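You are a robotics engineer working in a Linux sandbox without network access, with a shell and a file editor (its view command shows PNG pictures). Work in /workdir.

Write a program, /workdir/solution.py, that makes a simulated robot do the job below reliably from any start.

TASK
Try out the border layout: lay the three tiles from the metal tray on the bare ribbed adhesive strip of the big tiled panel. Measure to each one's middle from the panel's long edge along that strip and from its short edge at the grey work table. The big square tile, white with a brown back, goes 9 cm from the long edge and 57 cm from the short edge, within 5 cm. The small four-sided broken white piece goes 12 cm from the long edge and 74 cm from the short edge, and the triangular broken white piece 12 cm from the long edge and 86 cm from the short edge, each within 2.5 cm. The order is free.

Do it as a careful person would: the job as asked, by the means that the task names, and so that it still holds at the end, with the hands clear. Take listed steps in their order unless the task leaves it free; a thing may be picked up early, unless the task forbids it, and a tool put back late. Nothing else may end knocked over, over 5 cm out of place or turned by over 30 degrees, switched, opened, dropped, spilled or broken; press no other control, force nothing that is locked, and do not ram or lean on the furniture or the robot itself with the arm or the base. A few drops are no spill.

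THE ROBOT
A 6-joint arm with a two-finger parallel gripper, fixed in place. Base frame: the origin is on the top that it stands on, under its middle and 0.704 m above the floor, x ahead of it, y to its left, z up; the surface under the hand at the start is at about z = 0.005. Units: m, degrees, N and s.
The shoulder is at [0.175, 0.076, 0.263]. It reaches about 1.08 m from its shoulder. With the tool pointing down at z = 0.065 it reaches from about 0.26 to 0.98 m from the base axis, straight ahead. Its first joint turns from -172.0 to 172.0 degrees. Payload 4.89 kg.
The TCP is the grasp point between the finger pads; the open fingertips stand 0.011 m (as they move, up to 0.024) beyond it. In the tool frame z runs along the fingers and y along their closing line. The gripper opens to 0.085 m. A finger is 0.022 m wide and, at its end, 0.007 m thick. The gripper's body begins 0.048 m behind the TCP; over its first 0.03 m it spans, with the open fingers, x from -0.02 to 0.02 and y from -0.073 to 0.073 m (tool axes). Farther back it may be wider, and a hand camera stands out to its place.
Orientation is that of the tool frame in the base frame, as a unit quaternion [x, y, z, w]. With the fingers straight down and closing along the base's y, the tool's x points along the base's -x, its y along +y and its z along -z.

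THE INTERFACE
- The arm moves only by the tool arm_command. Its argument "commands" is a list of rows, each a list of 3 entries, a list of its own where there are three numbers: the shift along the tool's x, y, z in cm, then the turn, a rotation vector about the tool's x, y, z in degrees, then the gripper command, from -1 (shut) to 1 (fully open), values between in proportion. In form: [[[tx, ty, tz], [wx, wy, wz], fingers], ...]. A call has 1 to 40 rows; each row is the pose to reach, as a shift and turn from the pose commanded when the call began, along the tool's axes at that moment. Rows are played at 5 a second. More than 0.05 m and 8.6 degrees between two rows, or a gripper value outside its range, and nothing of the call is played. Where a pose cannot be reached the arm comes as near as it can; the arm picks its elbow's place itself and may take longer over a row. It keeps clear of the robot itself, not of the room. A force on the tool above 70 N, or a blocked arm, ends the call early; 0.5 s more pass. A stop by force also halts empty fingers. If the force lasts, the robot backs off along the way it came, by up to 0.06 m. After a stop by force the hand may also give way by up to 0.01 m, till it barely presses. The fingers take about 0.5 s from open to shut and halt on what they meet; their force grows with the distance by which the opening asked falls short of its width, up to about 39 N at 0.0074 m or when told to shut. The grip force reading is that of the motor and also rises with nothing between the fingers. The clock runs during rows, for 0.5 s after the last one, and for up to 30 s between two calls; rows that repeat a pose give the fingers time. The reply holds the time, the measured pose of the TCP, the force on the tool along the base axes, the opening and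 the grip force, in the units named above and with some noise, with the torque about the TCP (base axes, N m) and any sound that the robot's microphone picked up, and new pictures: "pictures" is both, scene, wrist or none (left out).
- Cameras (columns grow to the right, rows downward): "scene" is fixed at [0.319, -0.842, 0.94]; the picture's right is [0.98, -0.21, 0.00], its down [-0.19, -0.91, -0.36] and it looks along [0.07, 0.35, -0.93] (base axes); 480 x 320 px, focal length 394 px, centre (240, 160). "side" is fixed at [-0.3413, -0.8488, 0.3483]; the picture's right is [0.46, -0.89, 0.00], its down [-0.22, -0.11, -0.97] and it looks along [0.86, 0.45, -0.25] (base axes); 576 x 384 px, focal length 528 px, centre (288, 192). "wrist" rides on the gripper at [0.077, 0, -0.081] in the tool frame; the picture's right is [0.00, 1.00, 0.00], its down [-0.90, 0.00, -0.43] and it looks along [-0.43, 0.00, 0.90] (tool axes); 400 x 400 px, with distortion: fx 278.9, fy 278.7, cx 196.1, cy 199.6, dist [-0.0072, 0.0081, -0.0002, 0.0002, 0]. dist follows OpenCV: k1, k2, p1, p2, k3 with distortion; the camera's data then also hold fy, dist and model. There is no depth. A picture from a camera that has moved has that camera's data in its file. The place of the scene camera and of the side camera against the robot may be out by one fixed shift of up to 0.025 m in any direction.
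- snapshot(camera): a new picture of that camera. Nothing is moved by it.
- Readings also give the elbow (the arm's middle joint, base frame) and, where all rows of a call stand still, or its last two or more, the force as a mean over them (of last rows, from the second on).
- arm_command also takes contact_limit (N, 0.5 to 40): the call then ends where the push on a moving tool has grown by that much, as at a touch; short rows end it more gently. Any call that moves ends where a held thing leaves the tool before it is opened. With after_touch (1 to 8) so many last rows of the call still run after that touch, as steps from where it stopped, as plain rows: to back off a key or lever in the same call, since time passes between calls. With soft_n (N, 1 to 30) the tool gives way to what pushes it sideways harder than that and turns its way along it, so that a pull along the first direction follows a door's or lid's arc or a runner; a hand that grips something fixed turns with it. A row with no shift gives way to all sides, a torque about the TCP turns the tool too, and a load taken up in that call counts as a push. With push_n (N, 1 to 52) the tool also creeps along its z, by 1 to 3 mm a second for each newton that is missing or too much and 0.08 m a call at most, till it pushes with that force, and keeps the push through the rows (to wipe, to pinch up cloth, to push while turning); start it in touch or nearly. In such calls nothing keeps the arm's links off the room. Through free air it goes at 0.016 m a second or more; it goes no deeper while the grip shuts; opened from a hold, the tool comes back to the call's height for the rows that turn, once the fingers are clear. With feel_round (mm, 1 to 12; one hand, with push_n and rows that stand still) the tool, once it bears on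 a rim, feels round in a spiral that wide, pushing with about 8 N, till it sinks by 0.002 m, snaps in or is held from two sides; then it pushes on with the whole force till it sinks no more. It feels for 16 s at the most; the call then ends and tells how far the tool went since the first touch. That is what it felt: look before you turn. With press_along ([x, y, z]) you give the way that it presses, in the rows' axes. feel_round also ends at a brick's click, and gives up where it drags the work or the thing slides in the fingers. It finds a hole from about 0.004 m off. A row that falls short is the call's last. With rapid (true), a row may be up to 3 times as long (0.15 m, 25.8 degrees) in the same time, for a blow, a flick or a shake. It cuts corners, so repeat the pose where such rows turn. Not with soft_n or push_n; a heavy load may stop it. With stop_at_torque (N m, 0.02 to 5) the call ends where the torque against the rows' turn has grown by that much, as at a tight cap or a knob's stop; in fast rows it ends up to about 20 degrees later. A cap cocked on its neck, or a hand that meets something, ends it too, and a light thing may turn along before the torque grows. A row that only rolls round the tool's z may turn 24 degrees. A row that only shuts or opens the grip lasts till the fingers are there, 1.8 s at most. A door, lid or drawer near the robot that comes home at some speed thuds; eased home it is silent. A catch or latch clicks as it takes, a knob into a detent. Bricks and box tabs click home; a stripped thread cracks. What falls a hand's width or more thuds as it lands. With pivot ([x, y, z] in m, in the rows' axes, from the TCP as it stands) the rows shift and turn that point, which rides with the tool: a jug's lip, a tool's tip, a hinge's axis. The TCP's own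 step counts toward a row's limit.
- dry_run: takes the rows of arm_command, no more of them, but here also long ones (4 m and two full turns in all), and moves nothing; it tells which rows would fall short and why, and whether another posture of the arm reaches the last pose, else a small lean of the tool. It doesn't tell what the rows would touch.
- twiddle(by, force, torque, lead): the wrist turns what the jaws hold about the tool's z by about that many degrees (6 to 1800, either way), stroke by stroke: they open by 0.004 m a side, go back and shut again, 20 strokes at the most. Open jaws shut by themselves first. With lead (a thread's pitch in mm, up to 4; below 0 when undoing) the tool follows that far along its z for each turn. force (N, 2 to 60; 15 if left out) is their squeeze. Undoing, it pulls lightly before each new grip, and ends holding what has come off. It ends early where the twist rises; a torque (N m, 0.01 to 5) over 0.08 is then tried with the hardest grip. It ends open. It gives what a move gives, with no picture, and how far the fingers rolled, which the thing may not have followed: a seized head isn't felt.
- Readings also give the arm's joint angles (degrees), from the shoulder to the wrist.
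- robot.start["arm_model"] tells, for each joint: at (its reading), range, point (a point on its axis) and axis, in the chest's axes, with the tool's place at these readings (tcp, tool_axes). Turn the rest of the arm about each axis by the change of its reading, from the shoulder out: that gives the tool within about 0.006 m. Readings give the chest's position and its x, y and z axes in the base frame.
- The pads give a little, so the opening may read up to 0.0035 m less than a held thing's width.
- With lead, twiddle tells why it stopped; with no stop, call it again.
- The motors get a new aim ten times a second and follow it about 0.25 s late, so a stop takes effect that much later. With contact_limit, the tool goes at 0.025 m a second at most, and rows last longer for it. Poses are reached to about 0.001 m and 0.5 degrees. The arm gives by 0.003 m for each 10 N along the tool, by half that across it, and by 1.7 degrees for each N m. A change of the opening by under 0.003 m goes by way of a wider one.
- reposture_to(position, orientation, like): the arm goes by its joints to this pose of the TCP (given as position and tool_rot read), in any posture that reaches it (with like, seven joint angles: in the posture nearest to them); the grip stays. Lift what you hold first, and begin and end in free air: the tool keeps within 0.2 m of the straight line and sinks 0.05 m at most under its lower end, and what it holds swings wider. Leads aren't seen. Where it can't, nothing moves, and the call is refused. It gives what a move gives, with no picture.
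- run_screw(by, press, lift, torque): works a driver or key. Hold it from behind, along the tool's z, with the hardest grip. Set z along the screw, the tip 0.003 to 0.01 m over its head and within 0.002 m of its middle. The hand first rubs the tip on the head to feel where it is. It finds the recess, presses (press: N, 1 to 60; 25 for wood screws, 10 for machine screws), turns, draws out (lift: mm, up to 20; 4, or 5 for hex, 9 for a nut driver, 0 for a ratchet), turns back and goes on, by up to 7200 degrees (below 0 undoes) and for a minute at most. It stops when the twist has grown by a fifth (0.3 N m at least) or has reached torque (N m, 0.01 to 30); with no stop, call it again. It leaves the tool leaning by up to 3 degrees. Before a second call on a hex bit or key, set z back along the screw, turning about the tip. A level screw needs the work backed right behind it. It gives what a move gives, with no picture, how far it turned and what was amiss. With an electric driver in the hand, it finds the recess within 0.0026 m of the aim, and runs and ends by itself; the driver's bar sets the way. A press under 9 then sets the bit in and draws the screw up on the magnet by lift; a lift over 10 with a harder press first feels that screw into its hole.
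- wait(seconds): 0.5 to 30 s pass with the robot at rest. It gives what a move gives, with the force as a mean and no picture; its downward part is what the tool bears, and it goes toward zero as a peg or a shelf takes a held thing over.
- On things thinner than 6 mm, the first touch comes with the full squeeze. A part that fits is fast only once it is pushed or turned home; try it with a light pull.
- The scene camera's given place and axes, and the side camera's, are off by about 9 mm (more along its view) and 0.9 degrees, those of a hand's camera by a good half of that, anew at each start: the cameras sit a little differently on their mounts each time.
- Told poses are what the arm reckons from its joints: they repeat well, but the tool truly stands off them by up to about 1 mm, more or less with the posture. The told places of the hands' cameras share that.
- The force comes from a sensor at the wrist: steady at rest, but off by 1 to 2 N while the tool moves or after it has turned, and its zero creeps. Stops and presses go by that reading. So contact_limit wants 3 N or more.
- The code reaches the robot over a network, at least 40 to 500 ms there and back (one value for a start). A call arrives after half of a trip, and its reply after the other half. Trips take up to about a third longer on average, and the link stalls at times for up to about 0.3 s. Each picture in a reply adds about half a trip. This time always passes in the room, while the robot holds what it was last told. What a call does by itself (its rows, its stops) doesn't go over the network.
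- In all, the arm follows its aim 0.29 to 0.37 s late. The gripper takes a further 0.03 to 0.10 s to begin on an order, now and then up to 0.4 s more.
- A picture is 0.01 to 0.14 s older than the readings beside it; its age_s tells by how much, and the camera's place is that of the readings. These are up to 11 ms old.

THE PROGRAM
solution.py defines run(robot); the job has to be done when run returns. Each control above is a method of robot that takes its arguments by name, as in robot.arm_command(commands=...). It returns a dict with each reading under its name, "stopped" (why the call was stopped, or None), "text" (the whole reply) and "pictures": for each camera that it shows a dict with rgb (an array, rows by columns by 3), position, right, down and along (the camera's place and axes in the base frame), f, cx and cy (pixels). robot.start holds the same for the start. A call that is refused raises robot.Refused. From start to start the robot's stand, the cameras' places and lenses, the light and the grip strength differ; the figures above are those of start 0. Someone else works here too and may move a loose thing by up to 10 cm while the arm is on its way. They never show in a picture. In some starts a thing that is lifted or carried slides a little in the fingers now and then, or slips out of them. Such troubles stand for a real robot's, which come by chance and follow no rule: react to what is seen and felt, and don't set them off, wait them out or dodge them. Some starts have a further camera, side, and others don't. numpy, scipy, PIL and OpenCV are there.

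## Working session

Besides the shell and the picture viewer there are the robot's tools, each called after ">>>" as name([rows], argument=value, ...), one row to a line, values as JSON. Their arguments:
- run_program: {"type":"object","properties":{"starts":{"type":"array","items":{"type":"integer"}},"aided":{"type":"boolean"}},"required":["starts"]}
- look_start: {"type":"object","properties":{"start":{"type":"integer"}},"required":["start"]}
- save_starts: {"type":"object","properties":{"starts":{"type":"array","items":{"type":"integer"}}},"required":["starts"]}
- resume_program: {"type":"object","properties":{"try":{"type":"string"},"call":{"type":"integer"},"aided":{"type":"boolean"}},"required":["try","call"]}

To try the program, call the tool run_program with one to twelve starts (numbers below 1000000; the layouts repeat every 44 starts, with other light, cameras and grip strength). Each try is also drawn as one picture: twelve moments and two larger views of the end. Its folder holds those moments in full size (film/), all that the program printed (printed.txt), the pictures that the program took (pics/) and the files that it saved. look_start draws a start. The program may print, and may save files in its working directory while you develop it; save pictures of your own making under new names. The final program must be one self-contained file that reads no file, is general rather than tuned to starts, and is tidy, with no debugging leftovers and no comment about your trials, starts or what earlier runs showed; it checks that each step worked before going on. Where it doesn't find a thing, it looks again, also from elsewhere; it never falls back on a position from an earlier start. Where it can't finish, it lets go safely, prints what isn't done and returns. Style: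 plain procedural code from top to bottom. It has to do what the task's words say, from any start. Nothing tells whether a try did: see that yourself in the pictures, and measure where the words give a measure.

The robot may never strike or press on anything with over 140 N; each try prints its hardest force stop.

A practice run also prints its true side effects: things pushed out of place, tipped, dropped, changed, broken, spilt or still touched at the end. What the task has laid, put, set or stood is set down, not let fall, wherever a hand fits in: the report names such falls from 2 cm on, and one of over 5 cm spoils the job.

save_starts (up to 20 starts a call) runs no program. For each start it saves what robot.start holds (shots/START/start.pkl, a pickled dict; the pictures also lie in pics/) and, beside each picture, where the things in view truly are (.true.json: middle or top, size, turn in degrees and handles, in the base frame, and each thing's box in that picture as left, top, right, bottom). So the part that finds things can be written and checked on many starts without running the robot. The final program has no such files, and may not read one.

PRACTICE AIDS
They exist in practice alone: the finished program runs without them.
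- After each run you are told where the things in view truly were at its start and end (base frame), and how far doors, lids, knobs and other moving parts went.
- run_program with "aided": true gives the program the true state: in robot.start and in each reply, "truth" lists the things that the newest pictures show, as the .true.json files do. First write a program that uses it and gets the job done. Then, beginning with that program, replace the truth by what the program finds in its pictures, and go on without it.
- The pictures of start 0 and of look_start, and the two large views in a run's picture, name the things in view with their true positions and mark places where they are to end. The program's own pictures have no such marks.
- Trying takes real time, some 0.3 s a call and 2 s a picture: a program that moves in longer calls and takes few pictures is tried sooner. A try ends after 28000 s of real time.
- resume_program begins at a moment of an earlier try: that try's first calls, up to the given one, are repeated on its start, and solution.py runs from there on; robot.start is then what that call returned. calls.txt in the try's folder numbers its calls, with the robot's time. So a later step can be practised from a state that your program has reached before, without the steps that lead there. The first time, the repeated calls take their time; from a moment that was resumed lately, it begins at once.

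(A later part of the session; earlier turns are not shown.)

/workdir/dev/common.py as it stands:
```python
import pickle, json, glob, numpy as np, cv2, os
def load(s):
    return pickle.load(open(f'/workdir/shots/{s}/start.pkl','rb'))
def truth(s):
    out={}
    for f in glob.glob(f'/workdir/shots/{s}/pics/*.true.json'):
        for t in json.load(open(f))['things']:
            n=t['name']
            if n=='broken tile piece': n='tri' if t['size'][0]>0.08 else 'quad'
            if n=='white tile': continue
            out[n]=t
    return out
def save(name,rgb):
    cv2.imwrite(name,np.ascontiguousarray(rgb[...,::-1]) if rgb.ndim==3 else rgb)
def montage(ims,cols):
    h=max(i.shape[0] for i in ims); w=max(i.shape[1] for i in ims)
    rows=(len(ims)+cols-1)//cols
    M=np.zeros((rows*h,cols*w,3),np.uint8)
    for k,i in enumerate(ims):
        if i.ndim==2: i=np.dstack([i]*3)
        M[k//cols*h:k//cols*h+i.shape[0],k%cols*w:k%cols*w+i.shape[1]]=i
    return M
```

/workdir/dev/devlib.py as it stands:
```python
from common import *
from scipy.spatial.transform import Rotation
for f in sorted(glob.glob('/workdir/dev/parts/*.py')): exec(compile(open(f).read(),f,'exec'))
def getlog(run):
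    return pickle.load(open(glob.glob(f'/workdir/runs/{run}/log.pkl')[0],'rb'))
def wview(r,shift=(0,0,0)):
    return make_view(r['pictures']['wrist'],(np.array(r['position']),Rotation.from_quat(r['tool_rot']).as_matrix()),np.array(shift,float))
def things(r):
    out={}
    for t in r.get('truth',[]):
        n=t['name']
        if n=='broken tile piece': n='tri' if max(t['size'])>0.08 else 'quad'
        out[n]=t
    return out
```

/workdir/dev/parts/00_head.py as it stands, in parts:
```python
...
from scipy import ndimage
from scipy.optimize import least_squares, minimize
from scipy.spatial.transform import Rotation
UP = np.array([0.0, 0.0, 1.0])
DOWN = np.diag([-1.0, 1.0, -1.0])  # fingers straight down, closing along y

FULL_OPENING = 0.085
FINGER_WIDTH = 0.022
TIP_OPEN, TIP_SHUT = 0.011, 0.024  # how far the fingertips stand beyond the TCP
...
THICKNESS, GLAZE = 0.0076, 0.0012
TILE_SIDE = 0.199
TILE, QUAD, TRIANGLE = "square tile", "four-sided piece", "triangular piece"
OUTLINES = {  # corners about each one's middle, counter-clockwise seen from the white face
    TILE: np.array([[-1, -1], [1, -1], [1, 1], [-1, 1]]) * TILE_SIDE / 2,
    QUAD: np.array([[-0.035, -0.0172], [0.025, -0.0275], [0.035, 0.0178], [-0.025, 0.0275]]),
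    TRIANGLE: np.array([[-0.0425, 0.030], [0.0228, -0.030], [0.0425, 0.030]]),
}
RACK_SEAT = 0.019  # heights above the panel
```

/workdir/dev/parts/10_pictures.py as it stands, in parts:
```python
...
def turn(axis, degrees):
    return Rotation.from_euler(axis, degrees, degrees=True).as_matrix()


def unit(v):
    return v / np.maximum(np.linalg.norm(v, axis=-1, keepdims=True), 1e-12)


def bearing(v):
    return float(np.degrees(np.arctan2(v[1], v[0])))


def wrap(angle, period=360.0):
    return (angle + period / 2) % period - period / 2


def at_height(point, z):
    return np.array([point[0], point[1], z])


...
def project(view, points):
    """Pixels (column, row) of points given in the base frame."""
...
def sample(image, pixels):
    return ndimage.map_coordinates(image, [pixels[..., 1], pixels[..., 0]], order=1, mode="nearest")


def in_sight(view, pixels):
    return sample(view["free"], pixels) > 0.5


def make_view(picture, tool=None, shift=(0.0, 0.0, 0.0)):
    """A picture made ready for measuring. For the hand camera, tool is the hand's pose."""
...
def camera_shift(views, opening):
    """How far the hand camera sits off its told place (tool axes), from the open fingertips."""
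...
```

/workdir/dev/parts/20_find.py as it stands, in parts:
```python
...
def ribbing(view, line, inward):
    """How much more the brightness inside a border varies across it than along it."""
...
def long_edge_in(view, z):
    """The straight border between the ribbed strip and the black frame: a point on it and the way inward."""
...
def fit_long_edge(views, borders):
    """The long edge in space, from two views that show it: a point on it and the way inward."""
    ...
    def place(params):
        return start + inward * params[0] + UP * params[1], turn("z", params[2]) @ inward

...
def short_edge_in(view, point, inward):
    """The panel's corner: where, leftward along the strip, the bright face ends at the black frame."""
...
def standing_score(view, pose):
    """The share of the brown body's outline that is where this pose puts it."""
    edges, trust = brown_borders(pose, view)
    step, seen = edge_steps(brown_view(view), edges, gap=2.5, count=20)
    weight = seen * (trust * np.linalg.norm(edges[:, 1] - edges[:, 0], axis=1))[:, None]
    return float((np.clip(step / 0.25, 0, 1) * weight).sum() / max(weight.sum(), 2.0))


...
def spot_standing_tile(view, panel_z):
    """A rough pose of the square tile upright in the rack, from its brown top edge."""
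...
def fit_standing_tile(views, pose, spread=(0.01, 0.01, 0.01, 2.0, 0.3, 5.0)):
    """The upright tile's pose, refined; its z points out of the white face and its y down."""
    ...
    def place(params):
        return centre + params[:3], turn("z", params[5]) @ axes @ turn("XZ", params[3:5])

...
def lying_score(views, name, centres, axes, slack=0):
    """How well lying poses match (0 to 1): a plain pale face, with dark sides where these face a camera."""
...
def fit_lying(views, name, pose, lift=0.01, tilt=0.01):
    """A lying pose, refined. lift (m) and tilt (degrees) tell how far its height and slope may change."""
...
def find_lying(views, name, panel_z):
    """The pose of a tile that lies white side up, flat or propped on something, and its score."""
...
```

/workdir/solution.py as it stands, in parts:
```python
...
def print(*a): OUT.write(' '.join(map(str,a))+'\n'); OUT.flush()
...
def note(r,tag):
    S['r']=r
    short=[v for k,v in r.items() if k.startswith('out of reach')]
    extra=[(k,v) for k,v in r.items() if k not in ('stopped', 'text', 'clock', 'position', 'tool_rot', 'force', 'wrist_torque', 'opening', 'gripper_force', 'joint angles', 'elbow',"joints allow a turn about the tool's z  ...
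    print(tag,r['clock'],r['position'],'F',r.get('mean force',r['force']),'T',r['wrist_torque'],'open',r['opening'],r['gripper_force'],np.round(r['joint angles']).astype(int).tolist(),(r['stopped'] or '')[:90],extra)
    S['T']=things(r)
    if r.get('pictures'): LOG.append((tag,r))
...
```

```bash
cd /workdir/dev; python3 - <<'E'
s=open('parts/00_head.py').read()
s=s.replace("RACK_SEAT = 0.019  # heights above the panel\n",'''GOALS = {  # from the long edge, from the short edge, and the miss at which a tile is laid anew
    TILE: (0.09, 0.57, 0.025),
    QUAD: (0.12, 0.74, 0.012),
    TRIANGLE: (0.12, 0.86, 0.012),
}
RACK_SEAT, TRAY_RIM, RACK_TOP = 0.019, 0.027, 0.063  # heights above the panel
STRIP_WIDTH = 0.215

RIBBED = 2.4  # least ribbing() of the adhesive strip
SURE, LIKELY = 0.8, 0.66  # levels of lying_score()
''')
open('parts/00_head.py','w').write(s)
E
cat > parts/30_move.py <<'E'
# ---------------------------------------------------------------- moving

def hand_pose(job):
    return np.array(job["reply"]["position"], float), Rotation.from_quat(job["reply"]["tool_rot"]).as_matrix()


def hand_yaw(rotation):
    """The hand's turn about the vertical, counted within the range that the wrist allows."""
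    r = rotation @ DOWN.T
    return wrap(np.degrees(np.arctan2(r[1, 0] - r[0, 1], r[0, 0] + r[1, 1])) - MID_YAW) + MID_YAW


def tip_length(opening):
    return TIP_SHUT - (TIP_SHUT - TIP_OPEN) * (opening / FULL_OPENING) ** 2


def rows_for(job, poses, step, swing):
    """Rows that lead through the poses, at most step (m) and swing (degrees) apart."""
    origin, axes = hand_pose(job)
    grip = float(np.clip(2 * job["opening"] / FULL_OPENING - 1, -1, 1))
    rows, position, rotation = [], origin, axes
    for goal, goal_rotation in poses:
        twist = Rotation.from_matrix(rotation.T @ goal_rotation).as_rotvec(degrees=True)
        count = max(1, int(np.ceil(max(np.linalg.norm(goal - position) / step, np.linalg.norm(twist) / swing))))
        for share in np.arange(1, count + 1) / count:
            shift = axes.T @ (position + (goal - position) * share - origin)
            turned = Rotation.from_matrix(axes.T @ rotation) * Rotation.from_rotvec(twist * share, degrees=True)
            rows.append([(shift * 100).tolist(), turned.as_rotvec(degrees=True).tolist(), grip])
        position, rotation = goal, goal_rotation
    return rows


def move(job, poses, step=0.035, swing=7.0, settle=0, **options):
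    """Lead the hand through the poses. False if it was stopped or fell short."""
    rows = rows_for(job, poses, step, swing)
    while len(rows) + settle > 40 and (step < 0.04 or swing < 7.5):
        step, swing = min(step * 1.15, 0.045), min(swing * 1.15, 8.0)
        rows = rows_for(job, poses, step, swing)
    if len(rows) + settle > 40:
        half = len(poses) // 2
        return (half > 0 and move(job, poses[:half], step, swing, **options)
                and move(job, poses[half:], step, swing, settle, **options))
    job["reply"] = job["robot"].arm_command(commands=rows + rows[-1:] * settle, **options)
    return not job["reply"]["stopped"] and "out of reach" not in job["reply"]["text"]


def shift_by(job, offset, **options):
    position, rotation = hand_pose(job)
    return move(job, [(position + offset, rotation)], **options)


def set_grip(job, opening):
    """Move the fingers and tell how wide they then stand."""
    job["opening"] = opening
    shift_by(job, np.zeros(3), settle=2)
    return job["reply"]["opening"]


def holds(job, width):
    return job["opening"] == 0 and -0.0045 < job["reply"]["opening"] - width < 0.006


def reachable(job, poses):
    """Whether the arm can follow the poses without being fully stretched."""
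    farther = [(position + unit(at_height(position, 0)) * 0.005, rotation) for position, rotation in poses]
    return "short" not in job["robot"].dry_run(commands=rows_for(job, farther, 2.0, 60.0))["text"]


def route(job, pose, height):
    """Poses that take the hand up to a height, across with the wrist unwound, and down to the pose."""
    position, rotation = hand_pose(job)
    goal, goal_rotation = pose
    begin, end = at_height(position, max(height, position[2])), at_height(goal, max(height, goal[2]))
    poses = [(begin, rotation)] if begin[2] > position[2] + 0.002 else []
    swing = hand_yaw(goal_rotation) - hand_yaw(rotation)
    if abs(swing) > 120:
        poses.append(((begin + end) / 2, turn("z", hand_yaw(rotation) + swing / 2) @ DOWN))
    return poses + [(end, goal_rotation)] + ([pose] if end[2] > goal[2] + 0.002 else [])


def rise(job, height):
    """Take the hand straight up, and toward the base where the arm's length ends first."""
    for _ in range(4):
        position, rotation = hand_pose(job)
        if position[2] > height - 0.003 or move(job, [(at_height(position, height), rotation)], step=0.02):
            return True
        shift_by(job, UP * 0.01 - unit(at_height(position, 0)) * 0.03, step=0.015)
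    return False


def travel(job, pose, **options):
    """Take the empty hand to a pose, high over everything on the panel."""
    rise(job, job["clear"])
    return move(job, route(job, pose, job["clear"]), **options)


def wrist_view(job):
    return make_view(job["reply"]["pictures"]["wrist"], hand_pose(job), job["shift"])


def view_from(job, pose):
    """Go to a pose with the hand open and take a picture."""
    rise(job, job["clear"])
    job["opening"] = FULL_OPENING
    if not travel(job, pose, settle=3, pictures="wrist"):
        shift_by(job, np.zeros(3), settle=1, pictures="wrist")
    return wrist_view(job)


def looking_at(target, heading, slant, distance):
    """The hand's pose that has its camera look at a target, slanted from the vertical toward a heading."""
    rotation = turn("z", heading) @ turn("y", CAMERA_SLANT - slant - 7) @ DOWN
    eye = target + turn("z", heading) @ turn("y", -slant) @ UP * distance
    return eye - rotation @ CAMERA_PLACE, rotation


E
cat > parts/40_steps.py <<'E'
# ---------------------------------------------------------------- measuring the panel

def on_panel(job, across, along, height=0.0):
    """The point that far from the long edge, from the short edge and above the adhesive."""
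    return job["corner"] + job["frame"] @ np.array([across, -along, height])


def panel_measures(job, point):
    return (point - job["corner"]) @ job["frame"] * [1, -1, 1]


def beside_edge(point, inward, along, across, height):
    """A pose over the long edge, placed from that point of the edge which is nearest to the base."""
    way = np.cross(UP, inward)
    foot = point - way * (point @ way)
    return foot - way * along + inward * across + UP * height, turn("z", bearing(inward)) @ DOWN


def rough_long_edge(job):
    """The long edge as the scene camera sees it or, failing that, the hand camera on a sweep."""
    picture = job["robot"].snapshot(camera="scene")["pictures"]["scene"]
    border = long_edge_in(make_view(picture), ROUGH_PANEL_Z)
    for heading in (-70, -45, -95):
        if border is None:
            view = view_from(job, (turn("z", heading) @ [0.6, 0, job["clear"]], DOWN))
            border = long_edge_in(view, ROUGH_PANEL_Z)
    return border


def measure_long_edge(job, along):
    """Look at the long edge from both sides; the same pictures settle the hand camera's place."""
    job["shift"] = np.zeros(3)
    border, views = rough_long_edge(job), []
    for across in (-0.1, 0.095):
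        if border is None:
            return None
        views.append(view_from(job, beside_edge(*border, along, across, 0.25)))
        border = long_edge_in(views[-1], ROUGH_PANEL_Z)
    shift = camera_shift(views, job["reply"]["opening"])
    if shift is None:
        return None
    job["shift"] = shift
    views = [dict(view, eye=view["eye"] + view["tool"][1] @ shift) for view in views]
    borders = [long_edge_in(view, ROUGH_PANEL_Z) for view in views]
    if borders[0] is None or borders[1] is None or borders[0][1] @ borders[1][1] < 0.995:
        return None
    point, inward = fit_long_edge(views, borders)
    return (point, inward) if abs(point[2] - ROUGH_PANEL_Z) < 0.05 else None


def measure_panel(job):
    """Find the corner of the long and the short edge, and the panel's axes."""
    for along in (0.62, 0.68, 0.56):
        edge = measure_long_edge(job, along)
        if edge is None:
            continue
        for along, across in ((0.13, 0.2), (0.3, 0.18), (0.0, 0.25)):
            corner = short_edge_in(view_from(job, beside_edge(*edge, along, across, 0.25)), *edge)
            if corner is not None:
                job["corner"], job["frame"] = corner, turn("z", bearing(edge[1]))
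                return True
    return False


# ---------------------------------------------------------------- looking for the tiles

def look_for_standing_tile(job):
    """The upright tile's pose, from a view of its face and one along its edge."""
    heading = bearing(job["frame"][:, 0])
    for across, along in ((0.39, 0.72), (0.39, 0.72), (0.33, 0.58), (0.46, 0.6), (0.33, 0.84), (0.46, 0.8)):
        target = on_panel(job, across, along, RACK_SEAT + TILE_SIDE)
        face = view_from(job, looking_at(target, heading - 90, 40, 0.26))
        pose = spot_standing_tile(face, job["corner"][2])
        if pose is None:
            continue
        edgewise = wrap(bearing(pose[1][:, 0]) - heading, 180) + heading
        edge = view_from(job, looking_at(pose[0] + UP * 0.03, edgewise, 47, 0.25))
        pose = fit_standing_tile([face, edge], pose)
        if min(standing_score(face, pose), standing_score(edge, pose)) > 0.45:
            return pose
    return None


def look_for_lying(job, name, places):
    """A lying tile's pose and the views that show it, looking at each place from several sides."""
    heading = bearing(job["frame"][:, 0])
    distance = 0.33 if name == TILE else 0.25
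    places = list(places)
    for _ in range(len(places) + 2):
        if not places:
            break
        target = at_height(places.pop(0), job["corner"][2] + 0.015)
        views, pose, score = [], None, 0.0
        for choices in ((35, 15, -10, -35, -60), (-135, -115, -95), (-50, -75), (-190, -160)):
            stands = (looking_at(target, heading + side, 35, distance) for side in choices)
            stand = next((s for s in stands if reachable(job, route(job, s, 0.0))), None)
            if stand is None:
                continue
            views.append(view_from(job, stand))
            if len(views) >= 2:
                pose, score = find_lying(views, name, job["corner"][2])
                if score > SURE or score < 0.5:
                    break
        if score > SURE or (score > LIKELY and np.linalg.norm(pose[0] - target) < 0.05):
            return pose, views
        if score > 0.55 and np.linalg.norm(pose[0] - target) >= 0.05:
            places.insert(0, pose[0])
    return None, []


def search_places(job, name):
    """Where to look for a lying tile: where it was last, then over the tray and the strip."""
    grid = [on_panel(job, across, along) for across in (0.38, 0.14) for along in (0.4, 0.6, 0.8)]
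    last = job["last"][name]
    return [last] + sorted(grid, key=lambda place: np.linalg.norm(place - last))


def miss_of(job, name, pose):
    """How far a tile lies off its goal; a tile that isn't flat on the adhesive counts as far off."""
    across, along, height = panel_measures(job, pose[0])
    flat = pose[1][2, 2] > np.cos(np.radians(4)) and height < THICKNESS + 0.003
    return float(np.hypot(across - GOALS[name][0], along - GOALS[name][1])) if flat else np.inf


# ---------------------------------------------------------------- the square tile

def take_from_rack(job, pose):
    """Grip the middle of the upright tile's top edge and lift it. Gives the hand's skew in the tile's plane."""
    lift = UP * (RACK_TOP - RACK_SEAT + 0.017)

    def grip_pose(tile, skew, above):
        centre, axes = tile
        return centre - axes[:, 1] * (TCP_TO_FOOT - TILE_SIDE / 2) + above, axes @ HAND_ON_TILE @ turn("y", skew)

    side = np.sign(pose[1][:, 0] @ at_height(pose[0], 0))
    skew = next((side * s for s in (0, -5, -9, -12, -15, -18)
                 if reachable(job, route(job, grip_pose(pose, side * s, lift), 0.0))), None)
    if skew is None:
        return None
    view = view_from(job, grip_pose(pose, skew, UP * 0.05))
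    checked = fit_standing_tile([view], pose, (0.001, 0.001, 0.0001, 0.1, 0.01, 1.0))
    if standing_score(view, checked) < 0.45 or np.linalg.norm(checked[0] - pose[0]) > 0.008:
        return None
    job["opening"] = 0.05
    if not move(job, [grip_pose(checked, skew, 0.0)], step=0.005, contact_limit=6, settle=1):
        return None
    set_grip(job, 0.018)
    set_grip(job, 0.0)
    if not holds(job, THICKNESS):
        set_grip(job, 0.05)
        return None
    shift_by(job, lift, step=0.008)
    return skew if holds(job, THICKNESS) else None


def laying_pose(job, skew, along, height, slope):
    """The hand's pose with the tile's far edge at a height over the strip and the tile sloping up to the hand.

    With no slope the fingertips are just outside the panel's long edge, so they are free to open.
    """
    axes = job["frame"] @ turn("y", slope) @ turn("z", -90)
    spare = 0.005 + FINGER_WIDTH / 2 * abs(np.sin(np.radians(skew)))
    foot = on_panel(job, TCP_TO_FOOT - TIP_SHUT - spare, along, THICKNESS / 2 + height)
    return foot - axes[:, 1] * TCP_TO_FOOT, axes @ HAND_ON_TILE @ turn("y", skew)


def swing_level(job, skew):
    """Carry the hanging tile over the strip and swing it nearly level, where the elbow has room for that."""
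    position, rotation = hand_pose(job)
    across, along, height = panel_measures(job, position)
    if not move(job, [(on_panel(job, 0.16, along, height), rotation)], step=0.025) or not holds(job, THICKNESS):
        return False
    for along in GOALS[TILE][1] + np.arange(0.08, 0.33, 0.04):
        poses = [laying_pose(job, skew, along, 0.015 + 0.025 * slope / 90, slope) for slope in range(90, 9, -10)]
        poses = route(job, poses[0], 0.0) + poses[1:]
        if reachable(job, [(p + job["frame"][:, 1] * 0.02, r) for p, r in poses]) and reachable(job, poses):
            job["swing_along"] = along
            return (move(job, poses[:-8], swing=6) and move(job, poses[-8:], swing=5) and holds(job, THICKNESS))
    return False


def lower_tile(job, skew):
    """Set the far edge on the adhesive, then lower the near edge till the panel bears the tile."""
    along = GOALS[TILE][1]
    move(job, [laying_pose(job, skew, job["swing_along"], 0.015, 7), laying_pose(job, skew, along, 0.015, 7)],
         step=0.025, swing=3, settle=1)
    if not holds(job, THICKNESS) or abs(panel_measures(job, hand_pose(job)[0])[1] - along) > 0.03:
        return False
    move(job, [laying_pose(job, skew, along, -0.002, 7)], step=0.002, contact_limit=4)
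    move(job, [laying_pose(job, skew, along, 0.001, 1.5)], step=0.004, swing=1, settle=1)
    move(job, [laying_pose(job, skew, along, -0.003, 0.5)], step=0.001, swing=0.2, contact_limit=6)
    return holds(job, THICKNESS)


def leave_edge(job, skew):
    """Let go, draw the level hand off the tile's edge and stand it upright again."""
    set_grip(job, 0.02)
    shift_by(job, job["frame"][:, 0] * -0.05, step=0.008)
    position, rotation = hand_pose(job)
    across, along, _ = panel_measures(job, position)
    poses = [(on_panel(job, across, job["swing_along"], 0.03), rotation)]
    poses += [laying_pose(job, skew, job["swing_along"], 0.02, slope) for slope in range(10, 91, 10)]
    return move(job, poses)


def push_tile(job, pose, way, distance):
    """Slide the lying tile with both open fingertips, which also squares it to the way it goes."""
    centre, axes = pose
    askew = np.radians(abs(wrap(bearing(axes[:, 0]) - bearing(way), 90)))
    behind = TILE_SIDE / 2 / np.cos(askew) + 0.05 * np.tan(askew) + FINGER_WIDTH / 2 + 0.008
    rotation = turn("z", wrap(bearing(way) - MID_YAW, 180) + MID_YAW) @ DOWN
    begin = centre - way * behind
    underside = max(centre[2] + (way @ axes[:, 2]) / axes[2, 2] * TILE_SIDE / 2 - THICKNESS / 2, job["corner"][2])
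    job["opening"] = FULL_OPENING
    if not travel(job, (at_height(begin, underside + TIP_OPEN + 0.025), rotation)):
        return False
    if not move(job, [(at_height(begin, underside + TIP_OPEN - 0.003), rotation)], step=0.003, contact_limit=4):
        shift_by(job, UP * 0.0015)
    z = hand_pose(job)[0][2]
    if z > underside + TIP_OPEN + THICKNESS - 0.001:
        return False
    end = at_height(centre + way * (distance - TILE_SIDE / 2 - FINGER_WIDTH / 2 + 0.002), z)
    arrived = move(job, [(end, rotation)], step=0.003, contact_limit=22, settle=1)
    shift_by(job, way * -0.008, step=0.004, contact_limit=8)
    return arrived


def lay_square_tile(job):
    """Take the square tile from the rack and lay it at the long edge. False if it wasn't found upright."""
    for _ in range(4):
        pose = look_for_standing_tile(job)
        if pose is None:
            break
        job["last"] = dict.fromkeys(GOALS, pose[0] + pose[1][:, 2] * 0.13 - job["frame"][:, 0] * 0.03)
        job["last"][TILE] = pose[0]
        skew = take_from_rack(job, pose)
        if skew is None:
            continue
        job["clear"] = job["corner"][2] + RACK_TOP + 0.045
        laid = swing_level(job, skew) and lower_tile(job, skew)
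        position, rotation = hand_pose(job)
        job["last"][TILE] = position + rotation[:, 2] * (TCP_TO_FOOT - TILE_SIDE / 2)
        leave_edge(job, skew)
        return laid
    return False


def align_square_tile(job, pose):
    """Push the lying tile toward its goal."""
    across, along, _ = panel_measures(job, pose[0])
    inward, leftward = GOALS[TILE][0] - across, along - GOALS[TILE][1]
    axis, distance = (0, inward) if inward < -0.015 or abs(leftward) < 0.015 else (1, leftward)
    if push_tile(job, pose, job["frame"][:, axis] * np.sign(distance), abs(distance)):
        job["last"][TILE] = pose[0] + job["frame"][:, axis] * distance


# ---------------------------------------------------------------- the broken pieces

def grips_on(name):
    """Grips from a side to the side or corner opposite it: middle, heading of the closing line, width."""
    corners = np.c_[OUTLINES[name], np.zeros(len(OUTLINES[name]))]
    grips = []
    for a, b in zip(corners, np.roll(corners, -1, 0)):
        way = unit(b - a)
        inward = np.cross(UP, way)
        depth = (corners - a) @ inward
        opposite = corners[depth > depth.max() - 0.003]
        centre = corners.mean(0)
        if len(opposite) == 1:
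            centre = opposite[0] + way * np.clip((centre - opposite[0]) @ way, -0.003, 0.003)
        middle = centre + inward * (depth.max() / 2 - (centre - a) @ inward)
        if depth.max() < FULL_OPENING - 0.015 and all(abs(wrap(bearing(inward) - g[1], 180)) > 5 for g in grips):
            grips.append((middle, bearing(inward), float(depth.max())))
    return grips


def rack_at(views, points):
    """Whether something black and solid may stand at one of the points: it is so in every view that sees it."""
    black = seen = 0
    for view in views:
        pixels = project(view, points)
        solid = cv2.morphologyEx(view["grey"], cv2.MORPH_CLOSE, np.ones((7, 7)))
        seen = seen + in_sight(view, pixels).astype(int)
        black = black + (in_sight(view, pixels) & (sample(solid, pixels) < 0.3))
    return bool(np.any((black == seen) & (seen > 0)))


def grip_cost(views, centre, rotation, width):
    """How cluttered the places look where the fingers would come down."""
    grid = np.stack(np.meshgrid(np.linspace(-0.012, 0.012, 9), np.linspace(0.008, 0.02, 7), [0.0]), -1).reshape(-1, 3)
    spots = centre + np.vstack([(grid + [0, width / 2, 0]) * side for side in (-1, 1)]) @ rotation.T
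    relief = []
    for view in views:
        pixels = project(view, spots)
        change = sample(cv2.morphologyEx(view["grey"], cv2.MORPH_GRADIENT, np.ones((3, 3))), pixels)
        relief.extend(change[in_sight(view, pixels)] > 0.12)
    knuckles = centre + (spots - centre) * 1.3 + UP * 0.035
    return float(np.mean(relief or [0.5])) + rack_at(views, np.vstack([spots + UP * 0.015, knuckles]))


def plan_grip(job, name, pose, views):
    """The best grip that has failed least: its number, middle, the hand's orientation and the width."""
    centre, axes = pose
    plans = []
    for number, (middle, heading, width) in enumerate(grips_on(name)):
        rotation = min((axes @ turn("z", heading + side) @ DOWN for side in (-90, 90)),
                       key=lambda r: abs(hand_yaw(r) - MID_YAW - 20))
        middle = centre + axes @ middle
        cost = grip_cost(views, middle, rotation, width) + 0.6 * job["failed"].count((name, number)) + width
        plans.append((cost, number, middle, rotation, width))
    return min(plans, key=lambda plan: plan[0])[1:]


def grip_piece(job, name, pose, views):
    """Grip a lying piece by its sides. Gives its width and its middle and axes in the tool frame."""
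    number, middle, rotation, width = plan_grip(job, name, pose, views)
    normal = pose[1][:, 2]
    view = view_from(job, (middle + normal * 0.085 + rotation[:, 0] * 0.02, rotation))
    checked = fit_lying([view], name, pose, lift=0.0001)
    if lying_score([view], name, *checked) < 0.45 or np.linalg.norm(checked[0] - pose[0]) > 0.006:
        return None
    checked = fit_lying(views + [view], name, pose, tilt=0.01 if normal[2] > 0.9999 else 2.0)
    middle = middle + checked[0] - pose[0]
    job["failed"].append((name, number))
    job["opening"] = opening = width + 0.016
    floor = middle + normal * (tip_length(opening) - THICKNESS / 2)
    if not move(job, [(floor + normal * 0.055, rotation)], step=0.02):
        return None
    if not move(job, [(floor + normal * 0.012, rotation)], step=0.005, contact_limit=5):
        return None
    move(job, [(floor - normal * 0.003, rotation)], step=0.0012, contact_limit=4)
    above = (hand_pose(job)[0] - floor) @ normal
    if above > 0.0055:
        return None
    shift_by(job, normal * max(tip_length(width) - tip_length(opening) + 0.0008 - max(above - 0.002, 0), 0.0005))
    set_grip(job, 0.0)
    if not holds(job, width):
        set_grip(job, opening)
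        return None
    job["failed"].pop()
    position, rotation = hand_pose(job)
    underside = min(tip_length(width) + 0.001, tip_length(width) + 0.003)
    offset = (checked[0] - middle) @ rotation + UP * (underside - THICKNESS / 2)
    return width, offset


def carry_poses(job, name, offset, views):
    """The way from the grip to just over the piece's goal: up, across the tray's rim, then low along the strip."""
    position, rotation = hand_pose(job)
    across, along, height = panel_measures(job, position)
    hang = offset[2] + THICKNESS / 2
    goal_across, goal_along, _ = GOALS[name]
    lane = np.array([on_panel(job, x, along + y, TRAY_RIM + 0.018) for y in np.arange(-0.05, 0.051, 0.004)
                     for x in np.arange(STRIP_WIDTH, max(across, STRIP_WIDTH) + 0.04, 0.004)])
    over = RACK_TOP if rack_at(views, lane) else TRAY_RIM
    low = hang + THICKNESS + 0.016
    high = max(hang + over + 0.016, height + 0.02) if across > STRIP_WIDTH - 0.03 else low
    level = turn("z", hand_yaw(rotation)) @ DOWN
    start = [(on_panel(job, across, along, high), rotation), (on_panel(job, across, along, high), level),
             (on_panel(job, min(across, STRIP_WIDTH - 0.03), along, high), level)]
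    goal = on_panel(job, goal_across, goal_along, THICKNESS / 2)
    sideways = np.cross(unit(at_height(goal, 0)), UP)
    for lean in (0, 3, 6):
        for spin in (0, 35, -35, 70, -70):
            turned = Rotation.from_rotvec(sideways * lean, degrees=True).as_matrix() @ turn("z", spin) @ level
            end = goal - turned @ offset
            poses = start + [(end + UP * (low - hang), turned), (end, turned)]
            if reachable(job, poses):
                return poses
    return None


def lay_piece(job, name, pose, views):
    """Carry a broken piece to its goal and set it down by touch."""
    grip = grip_piece(job, name, pose, views)
    if grip is None:
        return
    width, offset = grip
    poses = carry_poses(job, name, offset, views)
    if poses is not None:
        for leg, step in ((poses[:2], 0.01), (poses[2:3], 0.018), (poses[3:4], 0.018)):
            begin = hand_pose(job)[0]
            if not move(job, leg, step=step, swing=5) or not holds(job, width):
                break
        position, rotation = hand_pose(job)
        job["last"][name] = position + rotation @ offset
        if job["reply"]["opening"] < 0.004:
            job["last"][name] += unit(begin - position) * min(0.05, np.linalg.norm(begin - position))
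            return
        rest = at_height(position, poses[-1][0][2])
        move(job, [(rest - UP * 0.006, rotation)], step=0.0013, contact_limit=4)
        if hand_pose(job)[0][2] > rest[2] + 0.003:
            move(job, [(rest - UP * 0.003, rotation)], step=0.0008, contact_limit=5)
    set_grip(job, width + 0.014)


E
cat > parts/50_run.py <<'E'
# ---------------------------------------------------------------- the job

def bring_home(job, name, limit):
    """Look at a lying tile and move it till it is seen at its goal. Gives whether it is, and the moves made."""
    for moves in range(7):
        pose, views = look_for_lying(job, name, search_places(job, name))
        if pose is None:
            return False, moves
        job["last"][name] = pose[0]
        if miss_of(job, name, pose) < (limit if moves == 0 else GOALS[name][2]):
            return True, moves
        if name == TILE:
            align_square_tile(job, pose)
        else:
            lay_piece(job, name, pose, views)
        rise(job, job["clear"])
    return False, moves


def run(robot):
    job = {"robot": robot, "reply": robot.start, "opening": FULL_OPENING, "failed": [],
           "clear": ROUGH_PANEL_Z + RACK_SEAT + TILE_SIDE + 0.032}
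    if not measure_panel(job):
        print("Not done: the panel's edges were not found, so no tile was laid.")
        return
    job["last"] = dict.fromkeys(GOALS, on_panel(job, 0.38, 0.6))
    lay_square_tile(job)
    for name in GOALS:
        if not bring_home(job, name, 0.012)[0]:
            print(f"Not done: the {name} does not lie at its place.")
E
python3 - <<'E'
s=open('parts/00_head.py').read()
s=s.replace("FULL_OPENING =","MID_YAW = -70.0  # the hand's turn about the vertical with the last joint near the middle of its range\n\nCAMERA_PLACE, CAMERA_SLANT = np.array([0.077, 0.0, -0.081]), 25.5\nFULL_OPENING =").replace("along y\n\nMID","along y\nMID")
s=s.replace("STRIP_WIDTH = 0.215\n",'''STRIP_WIDTH = 0.215
ROUGH_PANEL_Z = 0.005
TCP_TO_FOOT = TILE_SIDE + TIP_SHUT - 0.037  # to the held tile's far edge, with the whole pads on it
HAND_ON_TILE = np.array([[-1.0, 0, 0], [0, 0, 1], [0, 1, 0]])  # the tool's axes in the held tile's
''').replace("least_squares, minimize","least_squares")
open('parts/00_head.py','w').write(s)
E
cat > debug_tail.py <<'E'


# ======== DEBUG WRAPPER
import pickle as _pk, sys as _sys, time as _time, traceback as _tb
_OUT=open('dbg.txt','w'); _LOG=[]; _T={}
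np.set_printoptions(suppress=True,precision=4,linewidth=250)
def _p(*a): _OUT.write(' '.join(map(str,a))+'\n'); _OUT.flush()
def _who():
    f=_sys._getframe(2); n=[]
    while f and f.f_code.co_name!='run':
        if f.f_code.co_name not in ('move','w','<genexpr>','shift_by','travel'): n.append(f.f_code.co_name)
        f=f.f_back
    return '<'.join(n[:2])
class _Proxy:
    def __init__(s,r): s.r=r; s.start=r.start; s.Refused=r.Refused; s.n=0
    def __getattr__(s,k): return getattr(s.r,k)
    def dry_run(s,**kw):
        r=s.r.dry_run(**kw); _p('   dry',_who(),r['text'][:150].replace('\n',' ')); return r
    def arm_command(s,**kw):
        if '_HOOK' in globals(): kw=_HOOK(s,_who(),kw) or kw
        r=s.r.arm_command(**kw); s.n+=1
        extra=[(k[:25],str(v)[:100]) for k,v in r.items() if k not in ('stopped','text','clock','position','tool_rot','force','wrist_torque','opening','gripper_force','joint angles','elbow',"joints allow a turn about the tool's z of",'chest position','chest axes','truth','pictures','mean force') and not k.startswith('stopped')]
        _p(_who(),r['clock'],r['position'],'F',r['force'],'open',r['opening'],r['gripper_force'],np.round(r['joint angles']).astype(int).tolist(),(r['stopped'] or '')[:50],extra or '',f'pic{len(_LOG)}' if r.get('pictures') else '')
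        if r.get('pictures'): _LOG.append((_who().split('<')[-1],r))
        s.last=r
        return r
def _brief(x):
    if isinstance(x,dict): return '{}'
    if isinstance(x,(list,tuple)): return '('+','.join(_brief(y) for y in x)+')'
    if isinstance(x,np.ndarray) and x.shape==(3,3): return f'R[x{bearing(x[:,0]):.1f} z{np.degrees(np.arccos(np.clip(x[2,2],-1,1))):.1f}]'
    if isinstance(x,float): return f'{x:.4f}'
    return str(x)
def _wrap(n):
    f=globals()[n]
    def w(*a,**k):
        t=_time.process_time(); r=f(*a,**k); _p('  >',n,*[x for x in a if isinstance(x,str)],_brief(r),f'{_time.process_time()-t:.1f}s'); return r
    globals()[n]=w
for _n in 'camera_shift fit_long_edge short_edge_in spot_standing_tile fit_standing_tile standing_score find_lying miss_of take_from_rack swing_level lower_tile leave_edge push_tile grip_cost plan_grip grip_piece bring_home still_there'.split():
    if _n in globals(): _wrap(_n)
_run=run
def run(robot):
    try: _run(_Proxy(robot))
    except BaseException: _p(_tb.format_exc()); raise
    finally: _pk.dump(_LOG,open('log.pkl','wb'))
E
cat > build.sh <<'E'
#!/bin/bash
cd /workdir/dev; cat parts/*.py > ../solution.py
for f in "$@"; do cat $f >> ../solution.py; done
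python3 -m py_compile ../solution.py; rm -rf ../__pycache__; wc -l ../solution.py
E
chmod +x build.sh; ./build.sh debug_tail.py
cat > t10.py <<'E'
from devlib import *
for s in range(60):
    d=load(s); P=truth(s)['tiled panel']; x=P['centre'][0]-P['size'][0]/2
    b=long_edge_in(make_view(d['pictures']['scene']),.005)
    if b is None or abs(b[0][0]-x)>.045 or abs(bearing(b[1]))>3: print(s,b,x)
    if x-.2<d['position'][0]<x+.1:
        b=long_edge_in(wview(d),.005)
        if b is None or abs(b[0][0]-x)>.02 or abs(bearing(b[1]))>3: print('w',s,b,x)
print(grips_on(QUAD),grips_on(TRIANGLE))
print((turn('x',-90)@HAND_ON_TILE@turn('y',-12)).round(2), (turn('z',-90)@HAND_ON_TILE).round(2), looking_at(np.array([0,0,.154]),0,47,.25)[0], looking_at(np.array([0,0,.223]),-90,40,.26)[0])
E
python3 t10.py
```

```text
1055 ../solution.py
13 (array([ 0.63174084, -0.02287912,  0.005     ]), array([-0.00654443, -0.99997859,  0.        ])) 0.12549999999999994
[(array([2.50128842e-05, 2.95706122e-04, 0.00000000e+00]), 80.2591695801343, 0.046338834389925726), (array([-3.15739583e-05,  1.56969969e-04,  0.00000000e+00]), 167.55156976374144, 0.060809701477493365)] [(array([0.0208354 , 0.01085568, 0.        ]), 47.42208078280048, 0.05751034045027335), (array([0.0198, 0.    , 0.    ]), -90.0, 0.06)]
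[[-0.98  0.    0.21]
 [ 0.    1.    0.  ]
 [-0.21  0.   -0.98]] [[-0.  0.  1.]
 [ 1.  0.  0.]
 [ 0.  1.  0.]] [-0.07651965  0.          0.29005663] [-1.46096527e-17  6.57960264e-02  3.75028327e-01]
```

>>> run_program(starts=[0])

```text
start 0: the program ran to its end; ended at 551 s after 192 calls; force stops 0; side effects: none; picture: runs/008_start0/film.png
truly, at the start (base frame, m): square white tile middle [0.58, -0.675, 0.124], turned -99.0 degrees; third border spot on the panel top [0.286, -0.506, 0.005], turned -180.0 degrees; broken tile piece middle [0.587, -0.545, 0.02], turned 180.0 degrees; tiled panel middle [1.023, -1.172, -0.007], turned -180.0 degrees; broken tile piece middle [0.495, -0.533, 0.02], turned 180.0 degrees; tile behind the corner tile middle [0.541, -0.304, 0.008], turned -180.0 degrees; white tile middle [0.541, -0.506, 0.008], turned -180.0 degrees; front right corner tile middle [0.541, -0.102, 0.008], turned -180.0 degrees; side tray middle [0.58, -0.65, 0.04], turned -90.0 degrees; white tile middle [0.541, -0.709, 0.008], turned 180.0 degrees
truly, at the end (base frame, m): square white tile middle [0.58, -0.675, 0.124], turned -147.0 degrees; third border spot on the panel top [0.286, -0.506, 0.005], turned -180.0 degrees; broken tile piece middle [0.292, -0.804, 0.008], turned 180.0 degrees; tiled panel middle [1.023, -1.172, -0.007], turned -180.0 degrees; broken tile piece middle [0.294, -0.684, 0.008], turned 179.0 degrees; white tile middle [0.541, -0.709, 0.008], turned 180.0 degrees; white tile middle [0.541, -0.911, 0.008], turned 180.0 degrees; side tray middle [0.58, -0.65, 0.04], turned -90.0 degrees; white tile middle [0.541, -0.506, 0.008], turned -180.0 degrees; white tile middle [0.542, -1.114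, 0.008], turned 180.0 degrees
Not done: the square tile does not lie at its place.
```

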